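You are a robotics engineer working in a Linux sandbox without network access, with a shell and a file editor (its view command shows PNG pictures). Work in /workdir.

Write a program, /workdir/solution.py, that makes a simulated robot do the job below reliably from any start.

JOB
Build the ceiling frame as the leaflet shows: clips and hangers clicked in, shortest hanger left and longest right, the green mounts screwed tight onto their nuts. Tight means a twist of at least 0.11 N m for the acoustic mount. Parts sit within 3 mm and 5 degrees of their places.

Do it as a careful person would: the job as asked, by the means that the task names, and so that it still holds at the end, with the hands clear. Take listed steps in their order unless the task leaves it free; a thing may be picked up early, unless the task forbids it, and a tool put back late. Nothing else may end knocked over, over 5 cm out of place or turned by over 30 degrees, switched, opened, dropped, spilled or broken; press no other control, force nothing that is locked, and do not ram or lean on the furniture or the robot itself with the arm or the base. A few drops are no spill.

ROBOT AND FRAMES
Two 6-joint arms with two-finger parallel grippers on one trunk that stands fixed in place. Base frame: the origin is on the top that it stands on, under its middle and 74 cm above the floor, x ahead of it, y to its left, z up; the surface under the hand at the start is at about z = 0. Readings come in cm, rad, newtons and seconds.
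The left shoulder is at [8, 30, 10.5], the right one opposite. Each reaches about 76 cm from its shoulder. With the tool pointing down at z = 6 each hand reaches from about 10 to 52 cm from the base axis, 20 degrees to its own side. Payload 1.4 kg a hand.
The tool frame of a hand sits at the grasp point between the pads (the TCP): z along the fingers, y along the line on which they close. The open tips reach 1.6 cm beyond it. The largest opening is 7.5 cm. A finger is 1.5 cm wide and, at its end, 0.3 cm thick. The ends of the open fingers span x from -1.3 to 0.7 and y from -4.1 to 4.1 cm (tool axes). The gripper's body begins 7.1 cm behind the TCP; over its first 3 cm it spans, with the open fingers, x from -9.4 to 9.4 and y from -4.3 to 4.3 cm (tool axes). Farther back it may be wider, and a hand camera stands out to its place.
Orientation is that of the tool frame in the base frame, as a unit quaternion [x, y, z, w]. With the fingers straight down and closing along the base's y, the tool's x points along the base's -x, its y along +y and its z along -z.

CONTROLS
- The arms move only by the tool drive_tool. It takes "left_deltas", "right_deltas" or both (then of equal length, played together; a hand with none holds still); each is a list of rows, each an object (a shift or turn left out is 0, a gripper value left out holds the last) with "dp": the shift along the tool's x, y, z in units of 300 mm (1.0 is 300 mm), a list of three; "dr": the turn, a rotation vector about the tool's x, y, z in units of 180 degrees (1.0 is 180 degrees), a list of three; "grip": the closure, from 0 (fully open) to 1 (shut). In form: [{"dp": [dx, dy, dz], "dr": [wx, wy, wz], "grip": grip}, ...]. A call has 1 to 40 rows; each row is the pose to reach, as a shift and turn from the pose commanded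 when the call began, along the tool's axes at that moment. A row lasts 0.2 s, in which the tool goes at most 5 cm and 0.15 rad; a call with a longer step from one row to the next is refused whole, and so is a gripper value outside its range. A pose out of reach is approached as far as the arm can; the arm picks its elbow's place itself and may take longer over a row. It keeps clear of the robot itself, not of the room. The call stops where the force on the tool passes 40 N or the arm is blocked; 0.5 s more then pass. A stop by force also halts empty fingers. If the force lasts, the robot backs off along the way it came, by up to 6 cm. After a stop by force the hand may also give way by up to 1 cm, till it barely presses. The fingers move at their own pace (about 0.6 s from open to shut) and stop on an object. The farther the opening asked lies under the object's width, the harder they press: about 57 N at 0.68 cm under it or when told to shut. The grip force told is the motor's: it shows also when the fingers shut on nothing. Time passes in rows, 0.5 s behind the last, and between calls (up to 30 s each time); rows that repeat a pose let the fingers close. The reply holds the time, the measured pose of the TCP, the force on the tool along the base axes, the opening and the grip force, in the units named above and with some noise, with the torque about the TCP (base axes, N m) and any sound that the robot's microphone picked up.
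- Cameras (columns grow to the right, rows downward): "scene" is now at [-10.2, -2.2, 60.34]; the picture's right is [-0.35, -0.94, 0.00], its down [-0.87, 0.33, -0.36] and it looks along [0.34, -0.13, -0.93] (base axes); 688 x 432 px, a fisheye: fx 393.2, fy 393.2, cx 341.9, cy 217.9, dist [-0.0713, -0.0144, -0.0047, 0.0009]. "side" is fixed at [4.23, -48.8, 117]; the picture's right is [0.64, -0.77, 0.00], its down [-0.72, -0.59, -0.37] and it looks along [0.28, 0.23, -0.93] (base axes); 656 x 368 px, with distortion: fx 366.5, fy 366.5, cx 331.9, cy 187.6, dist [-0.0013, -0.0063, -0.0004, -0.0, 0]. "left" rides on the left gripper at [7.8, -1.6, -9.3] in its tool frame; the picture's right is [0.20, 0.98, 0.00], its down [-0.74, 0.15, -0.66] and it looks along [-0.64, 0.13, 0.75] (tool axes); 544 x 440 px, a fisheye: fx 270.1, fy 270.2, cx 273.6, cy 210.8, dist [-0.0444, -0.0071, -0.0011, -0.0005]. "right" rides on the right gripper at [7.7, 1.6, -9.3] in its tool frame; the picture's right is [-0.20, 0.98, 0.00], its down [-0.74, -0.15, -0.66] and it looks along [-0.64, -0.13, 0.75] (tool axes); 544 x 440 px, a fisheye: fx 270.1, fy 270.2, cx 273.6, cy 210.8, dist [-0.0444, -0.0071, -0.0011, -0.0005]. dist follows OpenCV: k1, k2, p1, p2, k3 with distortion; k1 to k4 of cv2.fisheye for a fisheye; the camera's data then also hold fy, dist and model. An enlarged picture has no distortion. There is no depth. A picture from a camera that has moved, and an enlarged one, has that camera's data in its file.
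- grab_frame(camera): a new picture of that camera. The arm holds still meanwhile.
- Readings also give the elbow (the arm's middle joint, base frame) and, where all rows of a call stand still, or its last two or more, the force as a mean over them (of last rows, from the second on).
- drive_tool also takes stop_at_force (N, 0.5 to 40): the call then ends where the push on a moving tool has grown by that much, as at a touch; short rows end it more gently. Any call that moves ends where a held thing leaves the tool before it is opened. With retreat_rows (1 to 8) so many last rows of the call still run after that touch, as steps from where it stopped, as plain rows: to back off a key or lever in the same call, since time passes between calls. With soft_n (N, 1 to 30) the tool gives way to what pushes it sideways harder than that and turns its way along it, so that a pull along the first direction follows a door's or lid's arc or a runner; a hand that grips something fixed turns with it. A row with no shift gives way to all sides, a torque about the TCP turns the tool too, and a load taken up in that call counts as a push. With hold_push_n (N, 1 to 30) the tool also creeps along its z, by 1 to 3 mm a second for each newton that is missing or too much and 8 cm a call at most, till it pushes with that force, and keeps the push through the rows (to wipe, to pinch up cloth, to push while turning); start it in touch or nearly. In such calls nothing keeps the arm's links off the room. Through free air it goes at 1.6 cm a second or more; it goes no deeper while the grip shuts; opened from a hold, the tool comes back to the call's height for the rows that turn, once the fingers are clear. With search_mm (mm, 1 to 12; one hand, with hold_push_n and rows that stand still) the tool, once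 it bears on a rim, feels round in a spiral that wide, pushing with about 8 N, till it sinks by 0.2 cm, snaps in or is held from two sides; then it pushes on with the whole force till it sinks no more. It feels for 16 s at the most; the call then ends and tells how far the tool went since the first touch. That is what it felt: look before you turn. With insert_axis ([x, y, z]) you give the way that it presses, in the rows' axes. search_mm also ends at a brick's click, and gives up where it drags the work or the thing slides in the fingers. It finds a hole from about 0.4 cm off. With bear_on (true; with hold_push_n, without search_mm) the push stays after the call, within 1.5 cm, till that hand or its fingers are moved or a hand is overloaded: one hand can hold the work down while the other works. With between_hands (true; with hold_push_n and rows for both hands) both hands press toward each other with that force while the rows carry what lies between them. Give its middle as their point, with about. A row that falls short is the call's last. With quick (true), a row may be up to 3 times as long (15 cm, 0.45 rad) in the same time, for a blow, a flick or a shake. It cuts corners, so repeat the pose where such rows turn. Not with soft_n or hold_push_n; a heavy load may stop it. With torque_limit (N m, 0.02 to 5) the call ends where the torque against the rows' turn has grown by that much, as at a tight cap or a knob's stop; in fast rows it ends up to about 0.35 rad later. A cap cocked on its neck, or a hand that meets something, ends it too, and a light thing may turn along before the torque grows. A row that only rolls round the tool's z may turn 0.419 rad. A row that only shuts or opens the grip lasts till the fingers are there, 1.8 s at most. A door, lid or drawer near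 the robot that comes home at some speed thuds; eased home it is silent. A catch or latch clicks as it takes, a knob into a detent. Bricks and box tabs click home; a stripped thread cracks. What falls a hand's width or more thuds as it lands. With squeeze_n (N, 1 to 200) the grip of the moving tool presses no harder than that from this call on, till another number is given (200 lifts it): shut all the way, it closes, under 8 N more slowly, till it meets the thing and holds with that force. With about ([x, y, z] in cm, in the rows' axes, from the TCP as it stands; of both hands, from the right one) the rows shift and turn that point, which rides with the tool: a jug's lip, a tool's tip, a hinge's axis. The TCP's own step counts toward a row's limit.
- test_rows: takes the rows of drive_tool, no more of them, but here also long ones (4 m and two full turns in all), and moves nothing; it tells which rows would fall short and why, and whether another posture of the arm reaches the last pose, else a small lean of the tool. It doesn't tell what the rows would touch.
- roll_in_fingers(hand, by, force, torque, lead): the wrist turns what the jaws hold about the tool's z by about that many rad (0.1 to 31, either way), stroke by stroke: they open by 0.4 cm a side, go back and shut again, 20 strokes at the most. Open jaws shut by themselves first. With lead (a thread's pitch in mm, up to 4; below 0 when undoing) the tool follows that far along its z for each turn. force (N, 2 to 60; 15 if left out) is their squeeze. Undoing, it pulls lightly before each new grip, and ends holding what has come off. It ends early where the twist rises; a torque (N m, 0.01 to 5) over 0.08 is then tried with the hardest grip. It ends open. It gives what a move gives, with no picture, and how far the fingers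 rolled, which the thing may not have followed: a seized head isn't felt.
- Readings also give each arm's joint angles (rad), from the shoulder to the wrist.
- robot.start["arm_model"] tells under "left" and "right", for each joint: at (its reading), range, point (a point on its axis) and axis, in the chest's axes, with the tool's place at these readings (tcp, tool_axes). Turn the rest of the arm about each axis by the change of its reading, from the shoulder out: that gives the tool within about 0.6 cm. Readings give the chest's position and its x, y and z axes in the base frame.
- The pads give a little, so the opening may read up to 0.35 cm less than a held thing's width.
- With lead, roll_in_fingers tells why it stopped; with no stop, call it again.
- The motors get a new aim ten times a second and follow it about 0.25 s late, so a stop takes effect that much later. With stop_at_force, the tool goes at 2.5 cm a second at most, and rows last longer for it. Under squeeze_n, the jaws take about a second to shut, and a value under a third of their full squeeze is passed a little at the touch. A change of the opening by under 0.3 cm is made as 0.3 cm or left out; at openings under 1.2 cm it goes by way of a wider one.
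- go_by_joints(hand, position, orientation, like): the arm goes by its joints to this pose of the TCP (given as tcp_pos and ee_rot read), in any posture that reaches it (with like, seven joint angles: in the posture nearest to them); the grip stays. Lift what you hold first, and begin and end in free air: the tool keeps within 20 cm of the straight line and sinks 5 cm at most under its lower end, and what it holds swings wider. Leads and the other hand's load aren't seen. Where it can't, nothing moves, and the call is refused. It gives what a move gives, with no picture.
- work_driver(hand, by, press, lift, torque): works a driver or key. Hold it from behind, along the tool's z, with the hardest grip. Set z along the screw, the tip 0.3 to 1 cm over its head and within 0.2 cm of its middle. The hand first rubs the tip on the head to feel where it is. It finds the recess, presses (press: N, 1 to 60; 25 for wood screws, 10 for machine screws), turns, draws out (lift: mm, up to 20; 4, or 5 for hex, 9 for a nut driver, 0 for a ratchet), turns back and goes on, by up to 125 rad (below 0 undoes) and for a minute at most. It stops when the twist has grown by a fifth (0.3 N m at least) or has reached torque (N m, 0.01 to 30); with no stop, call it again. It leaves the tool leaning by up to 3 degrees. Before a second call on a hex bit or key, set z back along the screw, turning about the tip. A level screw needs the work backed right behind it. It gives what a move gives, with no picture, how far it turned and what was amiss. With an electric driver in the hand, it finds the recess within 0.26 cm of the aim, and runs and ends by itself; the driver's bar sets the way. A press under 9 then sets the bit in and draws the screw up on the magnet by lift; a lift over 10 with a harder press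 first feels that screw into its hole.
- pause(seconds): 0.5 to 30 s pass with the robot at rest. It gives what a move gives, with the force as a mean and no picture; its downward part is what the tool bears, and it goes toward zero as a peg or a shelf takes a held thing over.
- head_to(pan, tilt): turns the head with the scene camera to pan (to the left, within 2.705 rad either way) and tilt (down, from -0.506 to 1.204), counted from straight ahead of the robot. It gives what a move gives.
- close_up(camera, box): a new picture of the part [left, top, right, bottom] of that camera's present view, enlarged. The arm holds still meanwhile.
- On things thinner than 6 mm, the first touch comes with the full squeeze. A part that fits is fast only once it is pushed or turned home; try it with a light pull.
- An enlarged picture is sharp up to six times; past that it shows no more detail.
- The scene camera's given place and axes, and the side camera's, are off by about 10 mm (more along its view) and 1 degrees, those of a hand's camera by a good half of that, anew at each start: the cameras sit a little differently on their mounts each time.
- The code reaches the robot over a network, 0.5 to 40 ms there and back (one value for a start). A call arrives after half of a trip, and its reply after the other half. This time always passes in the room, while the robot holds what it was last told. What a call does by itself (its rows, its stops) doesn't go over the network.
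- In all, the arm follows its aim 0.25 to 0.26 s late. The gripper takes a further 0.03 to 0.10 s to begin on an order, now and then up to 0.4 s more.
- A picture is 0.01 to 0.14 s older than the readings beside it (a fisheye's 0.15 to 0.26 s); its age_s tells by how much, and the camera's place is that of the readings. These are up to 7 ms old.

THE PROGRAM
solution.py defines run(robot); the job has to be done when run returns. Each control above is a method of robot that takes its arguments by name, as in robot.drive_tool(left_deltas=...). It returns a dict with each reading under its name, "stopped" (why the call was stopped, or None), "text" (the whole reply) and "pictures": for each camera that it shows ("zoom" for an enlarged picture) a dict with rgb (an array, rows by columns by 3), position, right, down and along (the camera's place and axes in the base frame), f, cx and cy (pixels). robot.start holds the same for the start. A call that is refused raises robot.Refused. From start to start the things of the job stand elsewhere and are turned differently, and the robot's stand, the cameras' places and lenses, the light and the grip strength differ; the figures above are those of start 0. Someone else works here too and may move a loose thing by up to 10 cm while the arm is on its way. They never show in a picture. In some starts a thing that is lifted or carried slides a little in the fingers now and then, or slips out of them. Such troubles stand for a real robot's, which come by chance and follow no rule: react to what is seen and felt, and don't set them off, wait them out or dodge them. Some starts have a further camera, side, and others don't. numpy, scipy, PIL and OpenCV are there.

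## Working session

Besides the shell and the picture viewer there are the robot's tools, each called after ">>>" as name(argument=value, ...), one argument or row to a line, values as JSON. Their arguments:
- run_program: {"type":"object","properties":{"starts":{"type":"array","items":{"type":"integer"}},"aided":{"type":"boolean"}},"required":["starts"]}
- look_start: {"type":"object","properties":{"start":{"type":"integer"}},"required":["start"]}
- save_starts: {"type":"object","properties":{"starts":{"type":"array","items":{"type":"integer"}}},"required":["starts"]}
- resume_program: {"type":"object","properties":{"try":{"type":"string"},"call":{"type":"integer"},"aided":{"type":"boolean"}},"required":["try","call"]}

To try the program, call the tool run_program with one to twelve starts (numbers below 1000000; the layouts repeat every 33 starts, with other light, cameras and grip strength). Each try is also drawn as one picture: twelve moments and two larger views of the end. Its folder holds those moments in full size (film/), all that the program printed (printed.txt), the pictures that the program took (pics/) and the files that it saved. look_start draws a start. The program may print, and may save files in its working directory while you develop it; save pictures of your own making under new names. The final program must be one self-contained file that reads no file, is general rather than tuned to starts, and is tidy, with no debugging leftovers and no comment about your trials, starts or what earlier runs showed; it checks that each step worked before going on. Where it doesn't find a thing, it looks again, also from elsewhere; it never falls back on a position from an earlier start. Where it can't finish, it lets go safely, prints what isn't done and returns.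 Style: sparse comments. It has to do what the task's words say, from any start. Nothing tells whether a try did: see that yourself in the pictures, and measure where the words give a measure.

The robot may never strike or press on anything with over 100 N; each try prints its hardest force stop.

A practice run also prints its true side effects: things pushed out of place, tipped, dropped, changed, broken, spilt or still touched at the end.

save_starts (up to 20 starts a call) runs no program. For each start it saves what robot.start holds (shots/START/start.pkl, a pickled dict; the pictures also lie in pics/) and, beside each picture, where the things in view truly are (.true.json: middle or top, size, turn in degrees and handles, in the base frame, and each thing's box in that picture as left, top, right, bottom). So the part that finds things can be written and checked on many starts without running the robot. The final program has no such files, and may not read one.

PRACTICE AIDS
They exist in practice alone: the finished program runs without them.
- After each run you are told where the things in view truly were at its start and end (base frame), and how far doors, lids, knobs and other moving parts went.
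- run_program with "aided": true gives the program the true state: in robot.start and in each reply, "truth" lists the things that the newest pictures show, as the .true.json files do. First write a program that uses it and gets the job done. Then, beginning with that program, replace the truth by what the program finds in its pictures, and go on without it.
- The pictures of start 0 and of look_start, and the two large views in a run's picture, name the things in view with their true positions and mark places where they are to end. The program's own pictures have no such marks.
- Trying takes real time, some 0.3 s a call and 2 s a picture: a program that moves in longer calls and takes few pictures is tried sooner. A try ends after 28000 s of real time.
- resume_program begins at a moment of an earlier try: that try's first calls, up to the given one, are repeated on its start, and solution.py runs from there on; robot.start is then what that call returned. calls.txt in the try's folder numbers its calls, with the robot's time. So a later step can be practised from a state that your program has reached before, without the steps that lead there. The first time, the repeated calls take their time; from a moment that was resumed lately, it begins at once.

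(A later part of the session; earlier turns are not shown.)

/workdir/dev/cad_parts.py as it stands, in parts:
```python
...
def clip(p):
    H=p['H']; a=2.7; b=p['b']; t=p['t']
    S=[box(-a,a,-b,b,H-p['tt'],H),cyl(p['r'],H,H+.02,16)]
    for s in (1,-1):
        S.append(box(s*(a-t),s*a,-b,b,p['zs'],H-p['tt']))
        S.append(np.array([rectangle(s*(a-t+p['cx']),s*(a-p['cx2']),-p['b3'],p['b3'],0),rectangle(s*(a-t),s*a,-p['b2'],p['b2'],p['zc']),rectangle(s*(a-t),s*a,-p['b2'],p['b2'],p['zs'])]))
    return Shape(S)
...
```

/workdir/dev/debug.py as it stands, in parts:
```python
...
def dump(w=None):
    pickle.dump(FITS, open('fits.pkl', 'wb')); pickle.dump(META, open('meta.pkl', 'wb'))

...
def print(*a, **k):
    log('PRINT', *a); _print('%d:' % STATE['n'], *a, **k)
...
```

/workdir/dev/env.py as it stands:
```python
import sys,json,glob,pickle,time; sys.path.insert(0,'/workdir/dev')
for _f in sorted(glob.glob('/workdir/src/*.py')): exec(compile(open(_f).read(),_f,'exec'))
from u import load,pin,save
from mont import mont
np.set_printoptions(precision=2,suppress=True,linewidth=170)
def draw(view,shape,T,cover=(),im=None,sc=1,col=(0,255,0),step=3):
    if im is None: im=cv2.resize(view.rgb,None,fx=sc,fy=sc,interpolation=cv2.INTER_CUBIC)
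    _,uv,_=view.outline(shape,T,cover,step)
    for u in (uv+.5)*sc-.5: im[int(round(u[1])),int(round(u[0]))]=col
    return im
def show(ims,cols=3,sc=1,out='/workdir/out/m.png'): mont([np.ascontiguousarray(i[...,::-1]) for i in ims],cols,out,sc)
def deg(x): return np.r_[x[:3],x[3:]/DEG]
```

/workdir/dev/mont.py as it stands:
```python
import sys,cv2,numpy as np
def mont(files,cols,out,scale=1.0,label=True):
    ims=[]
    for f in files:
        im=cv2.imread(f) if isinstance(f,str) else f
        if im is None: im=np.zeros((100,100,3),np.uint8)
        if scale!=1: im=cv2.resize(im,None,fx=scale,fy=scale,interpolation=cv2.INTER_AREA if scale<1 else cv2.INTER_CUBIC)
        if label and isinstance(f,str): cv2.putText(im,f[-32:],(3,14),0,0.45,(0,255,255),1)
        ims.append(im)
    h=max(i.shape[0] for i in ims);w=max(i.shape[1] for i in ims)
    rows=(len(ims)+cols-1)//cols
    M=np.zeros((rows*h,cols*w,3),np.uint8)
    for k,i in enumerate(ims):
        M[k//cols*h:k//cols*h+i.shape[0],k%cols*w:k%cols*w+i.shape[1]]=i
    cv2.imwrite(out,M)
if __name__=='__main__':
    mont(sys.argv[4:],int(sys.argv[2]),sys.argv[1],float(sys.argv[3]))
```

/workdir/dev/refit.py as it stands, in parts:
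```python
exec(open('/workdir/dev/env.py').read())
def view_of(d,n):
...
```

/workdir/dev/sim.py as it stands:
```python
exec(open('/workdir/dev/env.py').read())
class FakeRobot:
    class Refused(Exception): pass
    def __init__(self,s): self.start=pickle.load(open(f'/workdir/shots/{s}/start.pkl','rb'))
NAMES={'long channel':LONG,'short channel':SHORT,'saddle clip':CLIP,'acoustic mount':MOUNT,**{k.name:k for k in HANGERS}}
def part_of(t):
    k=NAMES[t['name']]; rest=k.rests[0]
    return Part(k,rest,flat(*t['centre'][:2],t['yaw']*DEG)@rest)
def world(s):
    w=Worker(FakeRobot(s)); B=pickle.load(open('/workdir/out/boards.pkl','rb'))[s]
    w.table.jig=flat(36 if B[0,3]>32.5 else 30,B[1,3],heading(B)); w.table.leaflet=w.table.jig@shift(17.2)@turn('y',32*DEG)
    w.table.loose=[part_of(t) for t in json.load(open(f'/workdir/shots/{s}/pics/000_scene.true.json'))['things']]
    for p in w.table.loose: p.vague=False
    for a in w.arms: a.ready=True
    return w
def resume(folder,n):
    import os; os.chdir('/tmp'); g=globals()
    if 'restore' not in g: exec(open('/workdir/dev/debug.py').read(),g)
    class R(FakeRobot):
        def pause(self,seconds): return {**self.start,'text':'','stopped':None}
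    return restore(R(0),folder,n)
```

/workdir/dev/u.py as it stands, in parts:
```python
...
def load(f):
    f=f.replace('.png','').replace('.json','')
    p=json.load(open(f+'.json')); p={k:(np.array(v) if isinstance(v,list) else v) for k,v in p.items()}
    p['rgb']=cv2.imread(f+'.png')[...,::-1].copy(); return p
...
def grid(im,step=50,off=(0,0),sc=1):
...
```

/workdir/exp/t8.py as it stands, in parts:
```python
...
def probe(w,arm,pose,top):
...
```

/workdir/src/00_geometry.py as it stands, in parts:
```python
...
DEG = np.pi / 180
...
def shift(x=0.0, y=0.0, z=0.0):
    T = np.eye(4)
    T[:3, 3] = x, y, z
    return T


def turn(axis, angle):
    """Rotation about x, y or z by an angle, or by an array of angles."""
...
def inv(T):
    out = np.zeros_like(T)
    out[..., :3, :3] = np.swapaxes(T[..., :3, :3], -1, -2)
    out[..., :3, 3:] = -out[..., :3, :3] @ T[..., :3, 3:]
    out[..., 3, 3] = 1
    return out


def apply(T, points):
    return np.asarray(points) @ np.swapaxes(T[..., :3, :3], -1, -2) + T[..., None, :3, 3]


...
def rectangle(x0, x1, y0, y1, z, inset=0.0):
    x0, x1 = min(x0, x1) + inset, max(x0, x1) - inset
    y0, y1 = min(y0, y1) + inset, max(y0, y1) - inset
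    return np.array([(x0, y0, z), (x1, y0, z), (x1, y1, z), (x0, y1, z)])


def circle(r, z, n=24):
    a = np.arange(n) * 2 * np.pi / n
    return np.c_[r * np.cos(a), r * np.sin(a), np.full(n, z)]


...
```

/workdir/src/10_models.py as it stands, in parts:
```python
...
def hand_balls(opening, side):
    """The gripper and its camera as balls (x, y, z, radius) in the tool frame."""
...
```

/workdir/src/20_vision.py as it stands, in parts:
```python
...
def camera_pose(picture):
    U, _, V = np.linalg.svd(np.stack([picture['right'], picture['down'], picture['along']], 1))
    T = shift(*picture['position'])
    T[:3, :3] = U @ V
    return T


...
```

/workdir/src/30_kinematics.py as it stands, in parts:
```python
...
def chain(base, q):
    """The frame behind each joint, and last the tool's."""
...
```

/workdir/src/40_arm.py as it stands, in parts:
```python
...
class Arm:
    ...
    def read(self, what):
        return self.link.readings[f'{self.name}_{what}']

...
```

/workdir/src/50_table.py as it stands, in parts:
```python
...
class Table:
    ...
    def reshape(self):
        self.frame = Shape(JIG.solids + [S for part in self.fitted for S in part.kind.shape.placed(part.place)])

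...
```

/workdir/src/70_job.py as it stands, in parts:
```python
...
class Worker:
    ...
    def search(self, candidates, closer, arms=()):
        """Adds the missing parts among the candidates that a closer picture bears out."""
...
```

```bash
cd /workdir; cat src/20_vision.py; nproc; free -g; df -h /workdir /tmp | tail -2
```

```text
# ---------------------------------------------------------------- vision

class View:
    """An undistorted picture. Poses here are those of a body in the camera's frame."""

    def __init__(self, picture):
        self.rgb = picture['rgb']
        self.f = picture['f']
        self.centre = np.array([picture['cx'], picture['cy']])
        self.given = camera_pose(picture)
        self.log = cv2.GaussianBlur(np.log(self.rgb.astype('f4') + 25), (0, 0), 0.8)
        self.edges = self.field = None

    def pixels(self, Q):
        return Q[..., :2] / np.maximum(Q[..., 2:], 0.1) * self.f + self.centre

    def inside(self, uv, margin=3):
        return ((uv > margin) & (uv < np.array(self.rgb.shape[1::-1]) - 1 - margin)).all(-1)

    def on_plane(self, camera, uv, z):
        rays = np.c_[(uv - self.centre) / self.f, np.ones(len(uv))] @ camera[:3, :3].T
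        return camera[:2, 3] + rays[:, :2] * ((z - camera[2, 3]) / np.minimum(rays[:, 2:], -1e-3))

    def edge_pixels(self):
        """Pixels on edges, and the direction across each."""
        if self.edges is None:
            gx, gy = (cv2.Sobel(self.log, cv2.CV_32F, d, 1 - d) / 4 for d in (1, 0))
            a, b, c = (gx * gx).sum(2), (gy * gy).sum(2), (gx * gy).sum(2)
            angle = 0.5 * np.arctan2(2 * c, a - b)
            size = 1000 * np.sqrt(0.5 * (a + b + np.hypot(a - b, 2 * c)))
            found = cv2.Canny((size * np.cos(angle)).astype('i2'), (size * np.sin(angle)).astype('i2'),
                              50, 90, L2gradient=True)
            v, u = np.nonzero(found)
            self.edges = np.c_[u, v], angle[v, u]
        return self.edges

    def disregard(self, shape, T):
        """Forgets the edge pixels that lie along a body's edges."""
        _, known, across = self.outline(shape, T, step=1.5)
        far = edge_distances(np.round(known[:, ::-1]).astype(int), np.arctan2(across[:, 1], across[:, 0]),
                             self.rgb.shape[:2])
        uv, angle = self.edge_pixels()
        keep = far[sector_of(angle), uv[:, 1], uv[:, 0]] > 2.5
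        self.edges, self.field = (uv[keep], angle[keep]), None

    def blank(self, cover):
        """Forgets the edge pixels that lie on or behind bodies."""
        mask = np.zeros(self.rgb.shape[:2], 'u1')
        for shape, T, _ in cover:
            for solid in shape.placed(T):
                corners = self.pixels(solid.reshape(-1, 3)).clip(-9999, 9999).astype('i4')
                if solid[..., 2].min() > 1:
                    cv2.fillConvexPoly(mask, cv2.convexHull(corners), 1)
        uv, angle = self.edge_pixels()
        keep = cv2.dilate(mask, np.ones((5, 5)))[uv[:, 1], uv[:, 0]] == 0
        self.edges = uv[keep], angle[keep]

    def outline(self, shape, T, cover=(), step=6):
        """The body's visible edge points, their pixels and the picture's direction across them."""
        edge, fraction = shape.edge_points(inv(T)[:3, 3], step / self.f)
        Q = apply(T, shape.at(edge, fraction))
        keep = (Q[:, 2] > 1) & self.inside(self.pixels(Q))
        for other, place, slack in list(cover) + [(shape, T, 0)]:
            back = inv(place)
            keep[keep] = ~other.hides(back[:3, 3], apply(back, Q[keep]), slack)
        edge, fraction = edge[keep], fraction[keep]
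        uv = self.pixels(Q[keep])
        along = self.pixels(apply(T, shape.at(edge, fraction + 1e-3))) - uv
        along /= np.linalg.norm(along, axis=1, keepdims=True) + 1e-12
        return shape.at(edge, fraction), uv, along[:, ::-1] * [1, -1]

    def crossings(self, uv, across, reach):
        """Offsets and weights of the strongest edges along short lines through uv."""
        steps = np.arange(-reach - 2, reach + 3)
        profile = 0
        for side in (-2, 0, 2):
            at = ((uv + side * across[:, ::-1] * [1, -1])[:, None] + steps[:, None] * across[:, None]).astype('f4')
            profile += cv2.remap(self.log, at[..., 0], at[..., 1], cv2.INTER_LINEAR,
                                 borderMode=cv2.BORDER_REPLICATE) / 3
        slope = np.linalg.norm(profile[:, 2:] - profile[:, :-2], axis=2)
        a, b, c = slope[:, :-2], slope[:, 1:-1], slope[:, 2:]
        strength = np.where((b >= a) & (b > c), b, 0)
        offset = steps[2:-2] + 0.5 * (a - c) / np.minimum(a - 2 * b + c, -1e-6)
        best = np.argsort(-strength, 1)[:, :6]
        strength = np.take_along_axis(strength, best, 1)
        return np.take_along_axis(offset, best, 1), (strength / (strength + 0.08)) ** 2

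    def fit(self, shape, prior, cov, cover=(), start=None, reach=8):
        """Draws the body's edges onto the picture's, given its likely pose and the spread of that."""
        T = prior if start is None else start
        stiffness = np.linalg.inv(cov)
        for reach in (reach, max(reach // 2, 4), 3):
            points, uv, across = self.outline(shape, T, cover)
            if len(points) < 12:
                return Fit(prior, np.zeros((6, 6)))
            offsets, strengths = self.crossings(uv, across, reach)
            for width in np.geomspace(reach / 2, max(reach / 6, 0.8), 6):
                Q = apply(T, points)
                errors = offsets - ((self.pixels(Q) - uv) * across).sum(1)[:, None]
                votes = strengths * np.exp(-0.5 * (errors / width) ** 2)
                total = votes.sum(1)
                weight = total / (total + 0.15) * np.minimum(2 * total, 1)
                error = (votes * errors).sum(1) / (total + 1e-9)
                g = np.c_[across, -(across * Q[:, :2]).sum(1) / Q[:, 2]] * (self.f / Q[:, 2:]) @ T[:3, :3]
                J = np.c_[g, np.cross(points, g)]
                weighted = J.T * weight / max(1.2, width) ** 2
                away = untwist(inv(prior) @ T)
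                T = T @ twist(np.linalg.solve(weighted @ J + stiffness, weighted @ error - stiffness @ away))
        marks = shape.telltale(*points.T)
        return Fit(T, weighted @ J, len(points), np.average(weight, weights=shape.emphasis(points)),
                   np.average(weight, weights=(marks == 0) + 1e-3), marks @ (weight - 0.25),
                   np.sqrt(away @ stiffness @ away))

    def search(self, shape, prior, cov, cover=(), seed=0):
        """Tries many poses round the likely one and keeps that whose edges lie best."""
        points, _, across = self.outline(shape, prior, cover)
        if len(points) < 12:
            return prior
        if self.field is None:
            uv, angle = self.edge_pixels()
            self.field = edge_distances(uv[:, ::-1], angle, self.rgb.shape[:2])
        random = np.random.default_rng(seed)
        some = np.argsort(random.random(len(points)) / shape.emphasis(points))[:200]
        points, emphasis = points[some].astype('f4'), shape.emphasis(points[some])
        sector = sector_of(np.arctan2(across[some, 1], across[some, 0]))
        root = np.linalg.cholesky(cov).T
        tries = random.normal(size=(2000, 6))
        for width, keep, jitter in ((8, 80, .4), (6, 50, .25), (4, 30, .15), (3, 20, .08), (2, 1, 0)):
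            uv = self.pixels(apply((prior @ twist(tries @ root)).astype('f4'), points))
            u, v = np.clip(uv + 0.5, 0, np.array(self.rgb.shape[1::-1]) - 1).astype(int).transpose(2, 0, 1)
            score = np.where(self.inside(uv, 0), np.exp(-self.field[sector, v, u] / width), 0.25)
            score = score @ emphasis / emphasis.sum()
            tries = tries[np.argsort(0.002 * (tries ** 2).sum(1) - score)[:keep]]
            tries = np.vstack([tries, np.repeat(tries, 800 // keep, 0)
                               + jitter * random.normal(size=(800 // keep * keep, 6))])
        return prior @ twist(tries[0] @ root)

    def locate(self, shape, prior, cov, cover=(), searches=2):
        starts = [prior] + [self.search(shape, prior, cov, cover, seed) for seed in range(searches)]
        fits = [self.fit(shape, prior, cov, cover, start) for start in starts]
        return max(fits, key=lambda fit: fit.score - 0.002 * fit.surprise ** 2)


class Fit:
    """How well the picture bears out all edge points (score), the plain ones, and the telltale ones (proof)."""

    def __init__(self, pose, information, count=0, score=0.0, plain=0.0, proof=0.0, surprise=0.0):
        self.pose, self.information, self.count = pose, information, count
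        self.score, self.plain, self.proof, self.surprise = score, plain, proof, surprise
        self.world = None


def camera_pose(picture):
    U, _, V = np.linalg.svd(np.stack([picture['right'], picture['down'], picture['along']], 1))
    T = shift(*picture['position'])
    T[:3, :3] = U @ V
    return T


def sector_of(angle):
    return np.round(angle / np.pi * 12).astype(int) % 12


def edge_distances(cells, angle, size):
    """For each of twelve directions, the distance from each cell to an edge that runs so."""
    layers = []
    for k in range(12):
        near = np.abs((angle - k * np.pi / 12 + np.pi / 2) % np.pi - np.pi / 2) < 14 * DEG
        empty = np.ones(size, 'u1')
        empty[tuple(cells[near].T)] = 0
        layers.append(np.minimum(cv2.distanceTransform(empty, cv2.DIST_L2, 3), 99))
    return np.array(layers)


class Scan:
    """Slides the outlines of bodies, as seen from above, over a picture of the table."""
    CELL = 0.25

    def __init__(self, view, camera, area):
        self.view, self.camera = view, camera
        self.corner = np.array(area[::2], float)
        self.size = ((np.array(area[1::2]) - self.corner) / self.CELL).astype(int)
        self.levels = {}

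    def level(self, z):
        if z not in self.levels:
            uv, angle = self.view.edge_pixels()
            at = self.view.on_plane(self.camera, uv, z)
            along = self.view.on_plane(self.camera, uv + np.c_[-np.sin(angle), np.cos(angle)], z) - at
            cells = np.round((at - self.corner) / self.CELL).astype(int)
            keep = ((cells >= 0) & (cells < self.size)).all(1)
            far = edge_distances(cells[keep], np.arctan2(along[keep, 1], along[keep, 0]), self.size)
            near = np.exp(-0.5 * (far * self.CELL / 0.3) ** 2)
            self.levels[z] = near * (1 - 0.5 * np.roll(near, 6, 0))
        return self.levels[z]

    def best(self, shape, yaws, count):
        """The scores and poses of the likeliest spots for a shape that stands over the origin."""
        eye = np.array([0, 0, 300.0])
        edge, fraction = shape.edge_points(eye, shape.radius / 8 / 300)
        points, along = shape.at(edge, fraction), (shape.ends - shape.starts)[edge]
        keep = ~shape.hides(eye, points) & (np.abs(along[:, 2]) < 0.3 * np.linalg.norm(along, axis=1))
        some = np.random.default_rng(0).permutation(np.flatnonzero(keep))[:90]
        points, direction = points[some], np.arctan2(along[some, 1], along[some, 0])
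        layers = [self.level(round(z / 0.3) * 0.3) for z in points[:, 2]]
        best, best_yaw = np.zeros(self.size, 'f4'), np.zeros(self.size, 'f4')
        for yaw in yaws:
            total = np.zeros(self.size, 'f4')
            cells = np.round(apply(turn('z', yaw), points)[:, :2] / self.CELL).astype(int)
            for (i, j), layer, sector in zip(cells, layers, sector_of(direction + yaw)):
                total[max(-i, 0):-i if i > 0 else None, max(-j, 0):-j if j > 0 else None] += layer[
                    sector, max(i, 0):i if i < 0 else None, max(j, 0):j if j < 0 else None]
            best_yaw[total > best] = yaw
            best = np.maximum(best, total)
        peaks = np.argwhere((best >= cv2.dilate(best, np.ones((11, 11)))) & (best > 0.25 * len(points)))
        peaks = sorted(map(tuple, peaks), key=lambda cell: -best[cell])[:count]
        return [(best[cell] / len(points), flat(*(self.corner + np.array(cell) * self.CELL), best_yaw[cell]))
                for cell in peaks]
2
               total        used        free      shared  buff/cache   available
Mem:               3           0           3           0           0           3
Swap:              0           0           0
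/dev/vda        252G  8.0G   74G  10% /
/dev/vda        252G  8.0G   74G  10% /
```

```bash
cd /workdir; ls runs/038_start41 | grep -v '^p[0-9]' | grep -v '^cp_' | head; ls shots/8/pics shots/41/pics 2>/dev/null; ls runs/038_start41/p7[4-9]*.jpg; python3 - <<'E'
import json
for t in json.load(open('/workdir/shots/8/pics/000_scene.true.json'))['things']: print(t['name'],t['centre'],t['yaw'])
E
```

```text
calls.txt
film
film.png
fits.pkl
log.txt
meta.pkl
pics
printed.txt
solution.py
shots/8/pics:
000_left.json
000_left.png
000_left.true.json
000_right.json
000_right.png
000_right.true.json
000_scene.json
000_scene.png
000_scene.true.json
000_side.json
000_side.png
000_side.true.json
runs/038_start41/p75.jpg
runs/038_start41/p752.jpg
runs/038_start41/p754.jpg
runs/038_start41/p76.jpg
runs/038_start41/p760.jpg
runs/038_start41/p762.jpg
runs/038_start41/p767.jpg
runs/038_start41/p769.jpg
runs/038_start41/p77.jpg
runs/038_start41/p78.jpg
runs/038_start41/p781.jpg
runs/038_start41/p783.jpg
runs/038_start41/p788.jpg
runs/038_start41/p79.jpg
runs/038_start41/p790.jpg
runs/038_start41/p795.jpg
runs/038_start41/p797.jpg
long channel [33.1, -0.8, 0.9] -2.0
long channel [25.0, -8.6, 0.9] 178.0
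short channel [29.9, 46.7, 0.9] 3.0
short channel [33.0, 54.5, 0.9] 0.0
short channel [35.6, 62.3, 0.9] 0.0
saddle clip [3.7, -12.0, 1.6] 140.0
saddle clip [23.5, -21.1, 1.6] 131.0
saddle clip [34.6, -22.7, 1.6] -13.0
saddle clip [23.2, -32.6, 1.6] 111.0
saddle clip [46.2, -11.0, 1.6] -27.0
saddle clip [45.6, -27.9, 1.6] -44.0
short hanger [34.3, 78.4, 1.3] -147.0
medium hanger [50.5, 69.6, 1.3] -11.0
long hanger [15.3, 75.2, 1.0] -23.0
acoustic mount [46.9, 46.3, 1.5] -7.0
acoustic mount [62.5, 50.8, 1.5] 33.0
```

View /workdir/runs/038_start41/film.png

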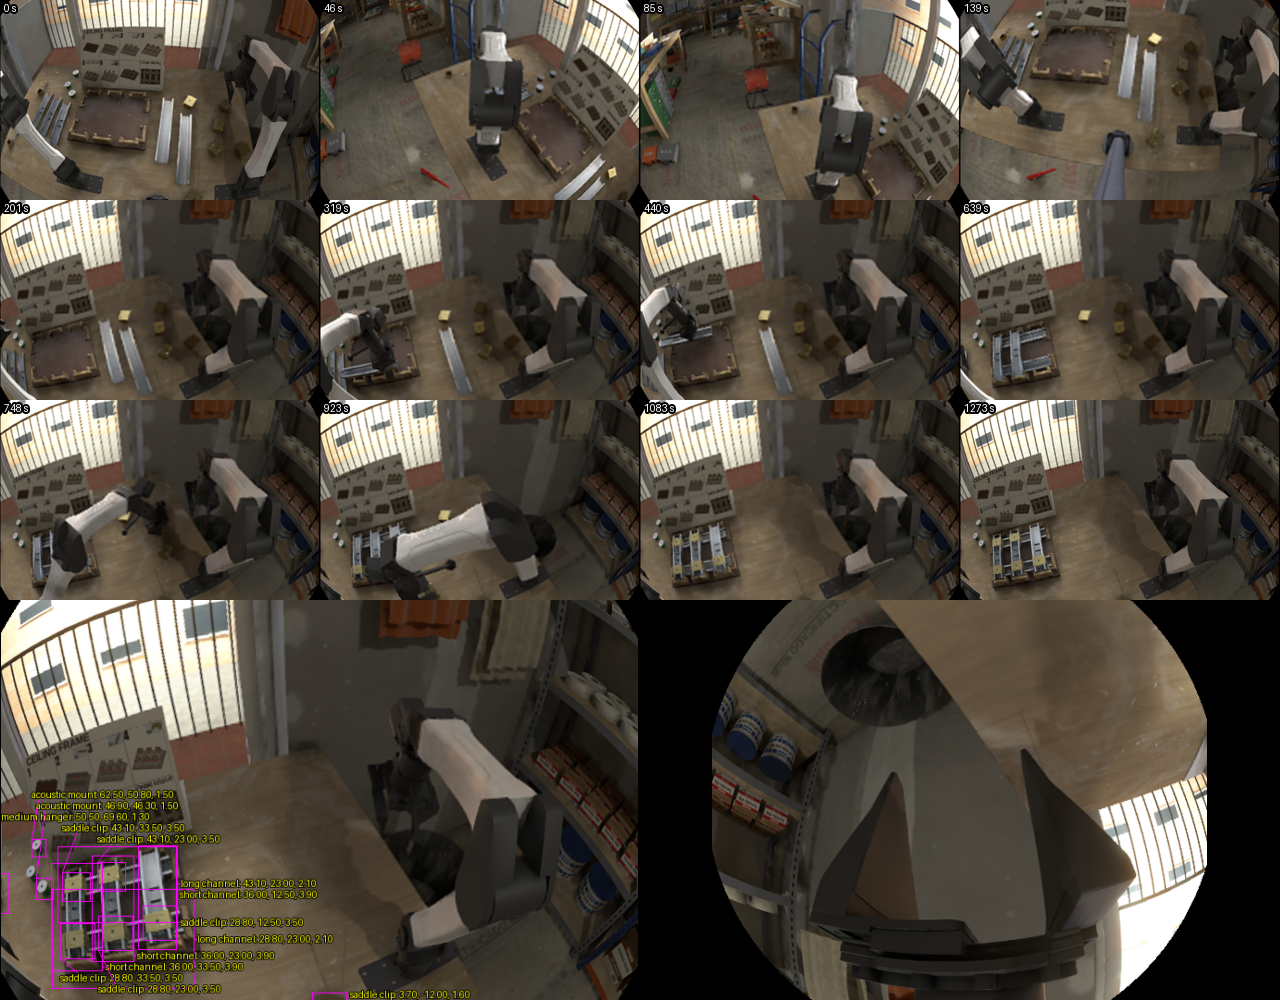

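View /workdir/shots/8/pics/000_side.png

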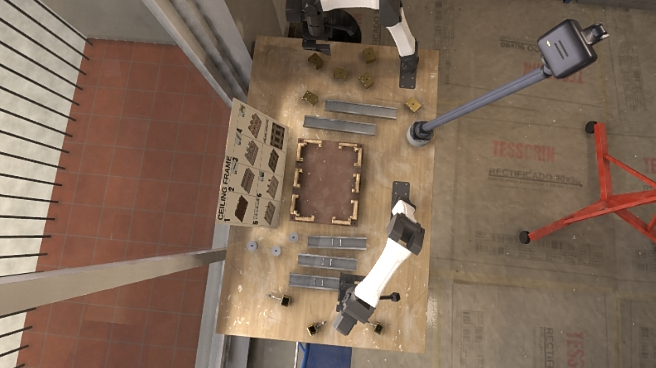

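```bash
cd /workdir; cat > /tmp/fb2.py <<'E'
exec(open('/workdir/dev/env.py').read())
import re
out=[]
for f in ('040_start41','040_start6'):
    out+=pickle.load(open(f'/workdir/runs/{f}/probe.pkl','rb'))
print(len(out))
import collections
c=collections.Counter(re.sub(r'[-\d.]+','#',t)[:260] for _,t in out)
for k,v in c.most_common(8): print(v,repr(k))
for p,t in out:
    if 'body' in t: print(t[:900]); break
E
python3 /tmp/fb2.py; ls runs/040_start41 runs/039_start41
```

```text
2400
1016 'every row is in reach'
115 "right hand would fall short: row # (row #: the arm would meet the robot's body; short by # cm and # rad; no clear posture reaches the last pose from here; it does with the tool turned by [#, #, #] rad about the base axes)"
66 "right hand would fall short: row #, # (row #: the arm would meet the robot's body; short by # cm and # rad; no clear posture reaches the last pose from here; it does with the tool turned by [#, #, #] rad about the base axes)"
59 "right hand would fall short: row #, #, #, # (row #: the arm would meet the robot's body; short by # cm and # rad; no clear posture reaches the last pose from here)"
54 "right hand would fall short: row #, #, #, #, # (row #: the arm would meet the robot's body; short by # cm and # rad; no clear posture reaches the last pose from here)"
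47 "right hand would fall short: row #, #, #, #, #, # (row #: the arm would meet the robot's body; short by # cm and # rad; no clear posture reaches the last pose from here)"
45 "right hand would fall short: row #, #, # (row #: the arm would meet the robot's body; short by # cm and # rad; no clear posture reaches the last pose from here)"
43 "right hand would fall short: row #, #, #, #, #, #, #, #, #, #, #, #, #, #, #, #, #, #, #, #, #, #, #, #, #, #, #, #, #, #, # (row #: the arm would meet the robot's body; short by # cm and # rad; no clear posture reaches the last pose from here)"
right hand would fall short: row 36 (row 36: the arm would meet the robot's body; short by 0.6 cm and 0.017 rad; no clear posture reaches the last pose from here; it does with the tool turned by [-0.244, -0.07, -0.087] rad about the base axes)
runs/039_start41:
calls.txt
film
film.png
fits.pkl
log.txt
meta.pkl
pics
printed.txt
solution.py

runs/040_start41:
calls.txt
film
film.png
fits.pkl
log.txt
meta.pkl
pics
printed.txt
probe.pkl
solution.py
```

```bash
cd /workdir; cat > /tmp/fb3.py <<'E'
exec(open('/workdir/dev/env.py').read())
import re
out=[]
for f in ('040_start41','040_start6'):
    out+=pickle.load(open(f'/workdir/runs/{f}/probe.pkl','rb'))
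base=shift(6,-30); E=[];G=[];B=[]
for p,t in out:
    if t.startswith('every'): G.append(p[-1]); G.append(p[-4]); continue
    m=re.search(r'\(row (\d+): the arm would meet the robot\'s body; short by ([\d.]+) cm and ([\d.]+) rad',t)
    if not m: continue
    k=int(m[1])-1
    if k<8: continue
    T=chain(base,p[k-1:k+1])[-1]; d=np.linalg.norm(T[1,:3,3]-T[0,:3,3]); s=float(m[2])
    if s>1.3*d+0.2: continue
    E.append(p[k]+(p[k-1]-p[k])*min(s/d,1))
    if 'no clear posture' in t: B.append(p[-1])
E,G,B=map(np.array,(E,G,B)); print(len(E),len(G),len(B)); pickle.dump((E,G,B),open('/workdir/out/probe2.pkl','wb'))
def seg(p,a,b):
    d=b-a; t=np.clip(((p-a)*d).sum(-1,keepdims=True)/(d*d).sum(-1,keepdims=True),0,1); return np.linalg.norm(p-a-t*d,axis=-1)
hb=hand_balls(7.5,-1)
def ds(Q):
    F=chain(base,Q); P=apply(F[-1],hb[:,:3])
    return np.stack([(seg(P,np.array([6,-30,0.]),np.array([6,-30,10.5]))-hb[:,3]).min(1),(seg(P,F[1][:,None,:3,3],F[2][:,None,:3,3])-hb[:,3]).min(1),(seg(P,np.array([0,0,0.]),np.array([0,0,70.]))-hb[:,3]).min(1)],1)
import matplotlib; matplotlib.use('Agg'); import matplotlib.pyplot as plt
fig,ax=plt.subplots(1,2,figsize=(13,6))
for Q,c in ((G,'g'),(B,'r'),(E,'b')):
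    d=ds(Q); ax[0].plot(d[:,0],d[:,1],c+'.',ms=2)
    T=chain(base,Q)[-1]; ax[1].plot(T[:,1,3],T[:,0,3],c+'.',ms=2)
ax[0].set_xlim(-3,16); ax[0].set_ylim(-3,20); ax[0].grid(); ax[1].set_aspect(1); plt.tight_layout(); plt.savefig('/workdir/out/m.png',dpi=85)
E
python3 /tmp/fb3.py
```

```text
961 2032 857Traceback (most recent call last):
  File "/tmp/fb3.py", line 24, in <module>
    import matplotlib; matplotlib.use('Agg'); import matplotlib.pyplot as plt
    ^^^^^^^^^^^^^^^^^
ModuleNotFoundError: No module named 'matplotlib'
```

```bash
cd /workdir; python3 - <<'E'
s=open('/tmp/fb3.py').read()
s=s[:s.index('import matplotlib')]+'''
im=np.full((600,1300,3),255,'u1')
for x in range(-3,17): cv2.line(im,((x+3)*30,0),((x+3)*30,600),(220,220,220) if x%5 else (120,120,120))
for y in range(-3,21): cv2.line(im,(0,600-(y+3)*25),(600,600-(y+3)*25),(220,220,220) if y%5 else (120,120,120))
for Q,c in ((G,(0,160,0)),(B,(0,0,255)),(E,(255,0,0))):
    d=ds(Q); T=chain(base,Q)[-1]
    for a,t in zip(d,T):
        if a[0]<16: cv2.circle(im,(int((a[0]+3)*30),int(600-(a[1]+3)*25)),1,c,-1)
        cv2.circle(im,(int(850-t[1,3]*8),int(450-t[0,3]*8)),1,c,-1)
cv2.imwrite('/workdir/out/m.png',im)
'''
open('/tmp/fb3.py','w').write(s)
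E
python3 /tmp/fb3.py
```

```text
961 2032 857
```

View /workdir/out/m.png

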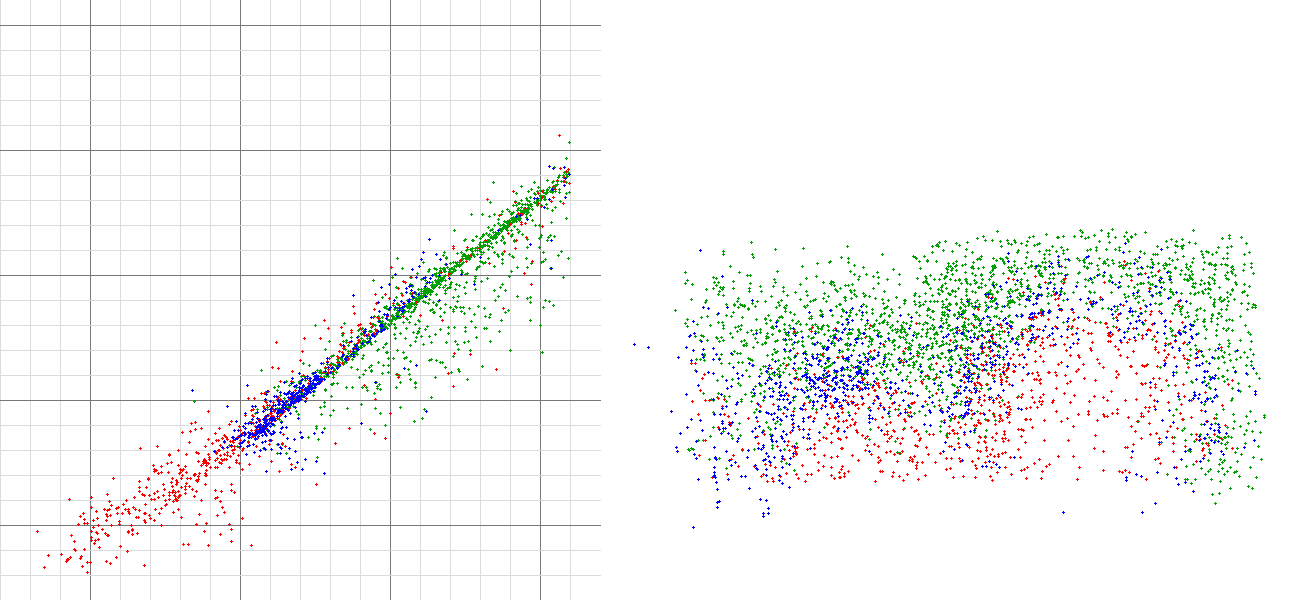

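```bash
cd /workdir; cat > /tmp/fb4.py <<'E'
exec(open('/workdir/dev/env.py').read())
from scipy.optimize import least_squares
E,G,B=pickle.load(open('/workdir/out/probe2.pkl','rb')); base=shift(6,-30)
def seg(p,a,b):
    d=b-a; t=np.clip(((p-a)*d).sum(-1,keepdims=True)/((d*d).sum(-1,keepdims=True)+1e-9),0,1); return np.linalg.norm(p-a-t*d,axis=-1)
def bx(p,c,h):
    e=np.abs(p-c)-h; return np.linalg.norm(np.maximum(e,0),axis=-1)+np.minimum(e.max(-1),0)
keep=lambda Q:Q[chain(base,Q)[-1][:,1,3]<8]
E,G,B=map(keep,(E,G,B)); FE,FG,FB=(chain(base,Q) for Q in (E,G,B))
def dist(x,F,K):
    b=x[:4*K].reshape(K,4); p=apply(F[-1],b[:,:3]); e=x[4*K:]; r=b[:,3]
    arm=np.concatenate([F[2][:,None,:3,3]+(F[3]-F[2])[:,None,:3,3]*t for t in (0,.25,.5,.75,1)]+[F[4][:,None,:3,3]],1)
    pp=np.concatenate([p,arm],1); rr=np.r_[r,np.full(6,e[0])]
    d=[(bx(p,np.array([6+e[1],-30,0]),np.array([e[2],e[3],e[4]]))-r),
       (seg(p,F[1][:,None,:3,3],F[2][:,None,:3,3])-r-e[5]),
       (seg(p,F[0][:,None,:3,3]+[0,0,5],F[1][:,None,:3,3])-r-e[6]),
       (seg(pp,np.array([e[7],0,0]),np.array([e[8],0,60]))-rr-2),
       (bx(pp,np.array([e[9],0,0]),np.array([e[10],e[11],e[12]]))-rr)]
    return np.stack([a.min(1) for a in d],1)
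rng=np.random.default_rng(0)
for K in (2,3,5):
  best=None
  for t in range(4):
    x0=np.r_[(np.array([(-4,0,-7,7),(8,1.6,-10,4),(0,0,-1,4),(0,4,0,3),(0,-4,0,3)])[:K]+rng.normal(size=(K,4))*1.0*(t>0)).ravel(),5,0,4,8,2,3.5,4,0,0,0,4,4,6]
    x0[4*K:]+=rng.normal(size=13)*(t>0)
    r=least_squares(lambda x:np.r_[dist(x,FE,K).min(1),np.minimum(dist(x,FG,K).min(1),0),np.maximum(dist(x,FB,K).min(1),0),0.03*(x-x0)],x0,loss='soft_l1',f_scale=.4,max_nfev=40)
    if best is None or r.cost<best.cost: best=r
  x=best.x; d=dist(x,FE,K); print(K,'cost %.1f'%best.cost,'edge sd %.2f'%d.min(1).std(),np.percentile(d.min(1),[2,10,50,90,98]),'good',np.percentile(dist(x,FG,K).min(1),[0,1]),'bad',np.percentile(dist(x,FB,K).min(1),[99,100]),np.bincount(d.argmin(1)));print(x[:4*K].reshape(K,4),x[4*K:])
E
time python3 /tmp/fb4.py
```

```text
2 cost 118.6 edge sd 0.77 [-1.83 -0.91  0.01  0.89  1.69] good [-2.67 -0.63] bad [1.22 1.98] [139 314   0 257  57]
[[ -3.26  -0.02  -5.5    7.2 ]
 [  8.35   1.84 -11.26   1.91]] [  4.61   0.36   2.48  10.46   5.31   4.45   3.74   4.5  -21.5   -0.18   3.82   3.36   5.62]
3 cost 103.0 edge sd 0.68 [-1.68 -0.87  0.03  0.75  1.3 ] good [-3.56 -0.79] bad [0.7  1.61] [135 318   0 225  89]
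[[ -3.77   0.03  -7.02   7.21]
 [  8.26   1.82 -11.32   1.84]
 [ -2.43   0.04  -2.53   5.56]] [  4.3    0.09   2.31  10.89   5.1    4.59   2.78   4.36 -20.6   -0.09   3.91   3.29   6.04]
5 cost 77.4 edge sd 0.58 [-1.63 -0.62  0.02  0.7   1.1 ] good [-2.2  -0.53] bad [0.51 1.03] [138  92 223 250  64]
[[ -4.3   -0.11  -7.25   7.43]
 [  8.5    1.92 -11.1    2.05]
 [ -0.34   4.73  -5.55   2.28]
 [  0.24   4.09   0.61   1.18]
 [ -0.68  -3.46  -0.72   2.47]] [  4.51   0.06   2.77  10.18   5.36   4.04   4.28   3.9  -20.72   0.33   3.36   3.8    4.88]
real	1m41.325s
user	2m8.472s
sys	0m6.045s
```

```bash
cd /workdir; cat > /tmp/pole.py <<'E'
exec(open('/workdir/dev/env.py').read())
ims=[]
for s in (8,0,3,5,6,7,9,11):
    st=pickle.load(open(f'/workdir/shots/{s}/start.pkl','rb'))
    if 'side' not in st['pictures']: continue
    p=st['pictures']['side']; C=camera_pose(p); im=cv2.resize(p['rgb'][...,::-1],None,fx=3,fy=3,interpolation=cv2.INTER_CUBIC)
    def px(P):
        Q=apply(inv(C),np.array(P,float)); return ((Q[:,:2]/Q[:,2:]*p['f']+[p['cx'],p['cy']]+.5)*3).astype(int)
    for P,c in (([(0,0,0),(0,0,60)],(0,0,255)),([(4.4,0,0),(-21,0,60)],(0,255,0)),([(0,0,0),(-14,0,55)],(255,0,0))):
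        a,b=px(P); cv2.line(im,tuple(map(int,a)),tuple(map(int,b)),c,1)
    cv2.polylines(im,[px(circle(4,0))],True,(0,255,255))
    for y in (30,-30): cv2.polylines(im,[px(rectangle(2,10,y-10,y+10,0))],True,(0,255,255))
    u,v=px([(-4,0,22)])[0]; im=cv2.copyMakeBorder(im,400,400,400,400,0); ims.append(im[v+100:v+700,u+75:u+725]); print(s,p['position'])
    if len(ims)==4: break
cv2.imwrite('/workdir/out/m.png',np.vstack([np.hstack(ims[:2]),np.hstack(ims[2:])]))
E
python3 /tmp/pole.py
```

```text
8 [ 31.73  43.21 123.29]
0 [  4.23 -48.8  117.  ]
3 [ 56.29 -39.39 118.63]
5 [-13.52  11.8  151.72]
```

View /workdir/out/m.png

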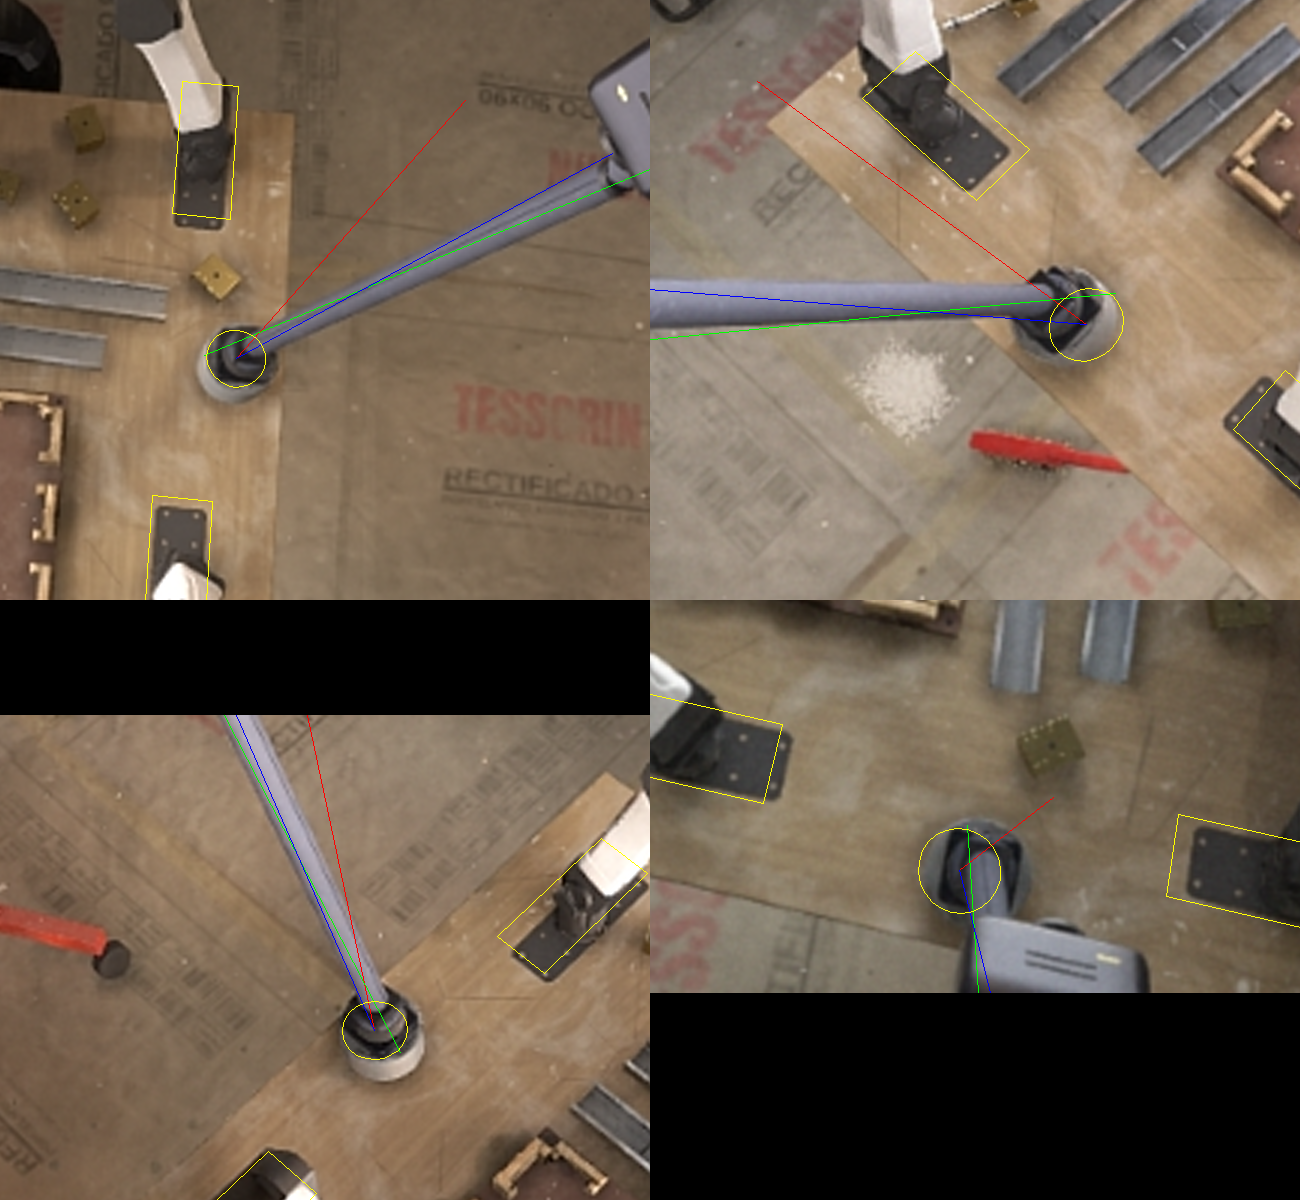

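```bash
cd /workdir; cat > /tmp/fb5.py <<'E'
src=open('/tmp/fb4.py').read(); exec(src[:src.index('def dist(')])
def dist(x,F):
    b=np.array([(x[0],0,x[1],x[2]),(x[3],1.85,x[4],x[5]),(x[6],x[7],x[8],x[9]),(x[6],-x[7],x[8],x[9])]); e=x[10:]
    p=apply(F[-1],b[:,:3]); r=b[:,3]
    arm=np.concatenate([F[2][:,None,:3,3]+(F[3]-F[2])[:,None,:3,3]*t for t in (0,.25,.5,.75,1)]+[F[4][:,None,:3,3]],1)
    pp=np.concatenate([p,arm],1); rr=np.r_[r,np.full(6,4.5)]
    P=inv(shift(e[4],0,9)@turn('y',-20*DEG))
    d=[(bx(p,np.array([6,-30,0]),np.array([e[0],e[1],e[2]]))-r),
       (seg(p,F[1][:,None,:3,3],F[2][:,None,:3,3])-r-e[3]),
       (bx(p,np.array([6,-30,0]),np.array([e[10],e[10],e[11]]))-r),
       (bx(apply(P,pp),np.array([0,0,30]),np.array([e[5],e[6],30]))-rr),
       (bx(pp,np.array([0,0,0]),np.array([e[7],e[8],e[9]]))-rr)]
    return np.stack([a.min(1) for a in d],1)
rng=np.random.default_rng(0); best=None
for t in range(6):
    x0=np.r_[-4,-7,7.3,8.4,-11.2,2,-.5,3.8,-.3,2, 3,10,4,4.3,0,2,2,4,4,6,3,10]
    r=least_squares(lambda x:np.r_[dist(x,FE).min(1),np.minimum(dist(x,FG).min(1),0),np.maximum(dist(x,FB).min(1),0),0.1*(x-x0)],x0+rng.normal(size=22)*0.7*(t>0),loss='soft_l1',f_scale=.4,max_nfev=40)
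    if best is None or r.cost<best.cost: best=r
x=best.x; d=dist(x,FE); print('cost %.1f'%best.cost,'edge sd %.2f'%d.min(1).std(),np.percentile(d.min(1),[2,10,50,90,98]),'good',np.percentile(dist(x,FG).min(1),[0,1]),'bad',np.percentile(dist(x,FB).min(1),[99,100]),np.bincount(d.argmin(1)));print(x[:10],x[10:])
for k in range(5):
    m=d.argmin(1)==k
    if m.any(): print(k,np.percentile(d.min(1)[m],[2,10,50,90,98]))
E
time python3 /tmp/fb5.py; cat dev/t_plan.py
```

```text
cost 80.5 edge sd 0.60 [-1.54 -0.65  0.02  0.71  1.19] good [-1.84 -0.57] bad [0.47 1.72] [143 310   0 168 146]
[ -3.95  -7.15  10.41   8.31 -11.34   5.    -0.35   3.54  -0.53   4.96] [ 0.52  7.91  4.04  1.38  0.63 -1.25 -0.88  1.41  1.34  4.36  0.52 10.28]
0 [-1.98 -0.67  0.04  0.69  1.04]
1 [-1.25 -0.6   0.05  0.68  0.98]
3 [-1.81 -0.8  -0.02  0.72  1.39]
4 [-0.98 -0.62 -0.02  0.76  1.42]
exec(open('/workdir/dev/sim.py').read())
def own(arm,T):
    b=hand_balls(5,arm.side)[[0,1,2,3,-11,-10,-1,-9,-7,-6,-4]]; m=apply(T,b[:,:3])
    return (np.linalg.norm(m[:,:2]-arm.base[:2,3],axis=-1)-b[:,3]+1.5*(np.arange(11)<7)).min()
for s in map(int,sys.argv[1:]):
    w=world(s); t=w.table; t0=time.time(); out=[]; turns=[]
    while t.undone():
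        kind,place=t.undone()[0]
        cands=[p for p in t.loose if p.kind is kind]
        if not cands: break
        h=next_hop(t,w.arms,cands,w.random)
        if not h:
            p=cands[0]; out.append('FAIL(%s %s)'%(kind.name,p.middle()[:2].round())); t.fit_in(p,place); p.fast=True; continue
        seq=''; part=h.part
        for _ in range(6):
            T=h.pose@h.grasp.pose; o=own(h.arm,h.part.pose@h.grasp.pose)
            seq+='%s%d'%(h.arm.name[0].upper(),np.arccos(-T[2,2])/DEG+.5)+'r'*h.grasp.rough+'o'*(h.grasp.price>0 and not h.grasp.rough)+('!%.0f'%o)*bool(o<8.5)
            if h.place is not None: break
            h.part.rest,h.part.pose=h.rest,h.pose; h=next_hop(t,w.arms,[h.part],w.random)
            if h is None: break
        if h is None or h.place is None: out.append('LOST '+kind.name+seq); t.fit_in(part,place); part.fast=True; continue
        if len(seq)>3: out.append(kind.name[0]+kind.name.split()[-1][0]+':'+seq)
        t.fit_in(h.part,h.place); part.fast=True
    for k,place in STEPS[-1]:
        for p in [p for p in t.fitted if p.kind is MOUNT]: t.fitted.remove(p)
        for _,o in STEPS[-1]:
            if o is not place: p=Part(MOUNT,None,t.jig@o); t.fitted.append(p)
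        turns.append(max(6*len(turning_range(a,t.jig@place,t.obstacles())) for a in w.arms))
    print(s,int(t.jig[1,3]),' '.join(out),turns,'%.0fs'%(time.time()-t0),flush=True)
real	0m35.370s
user	0m44.249s
sys	0m3.414s
```

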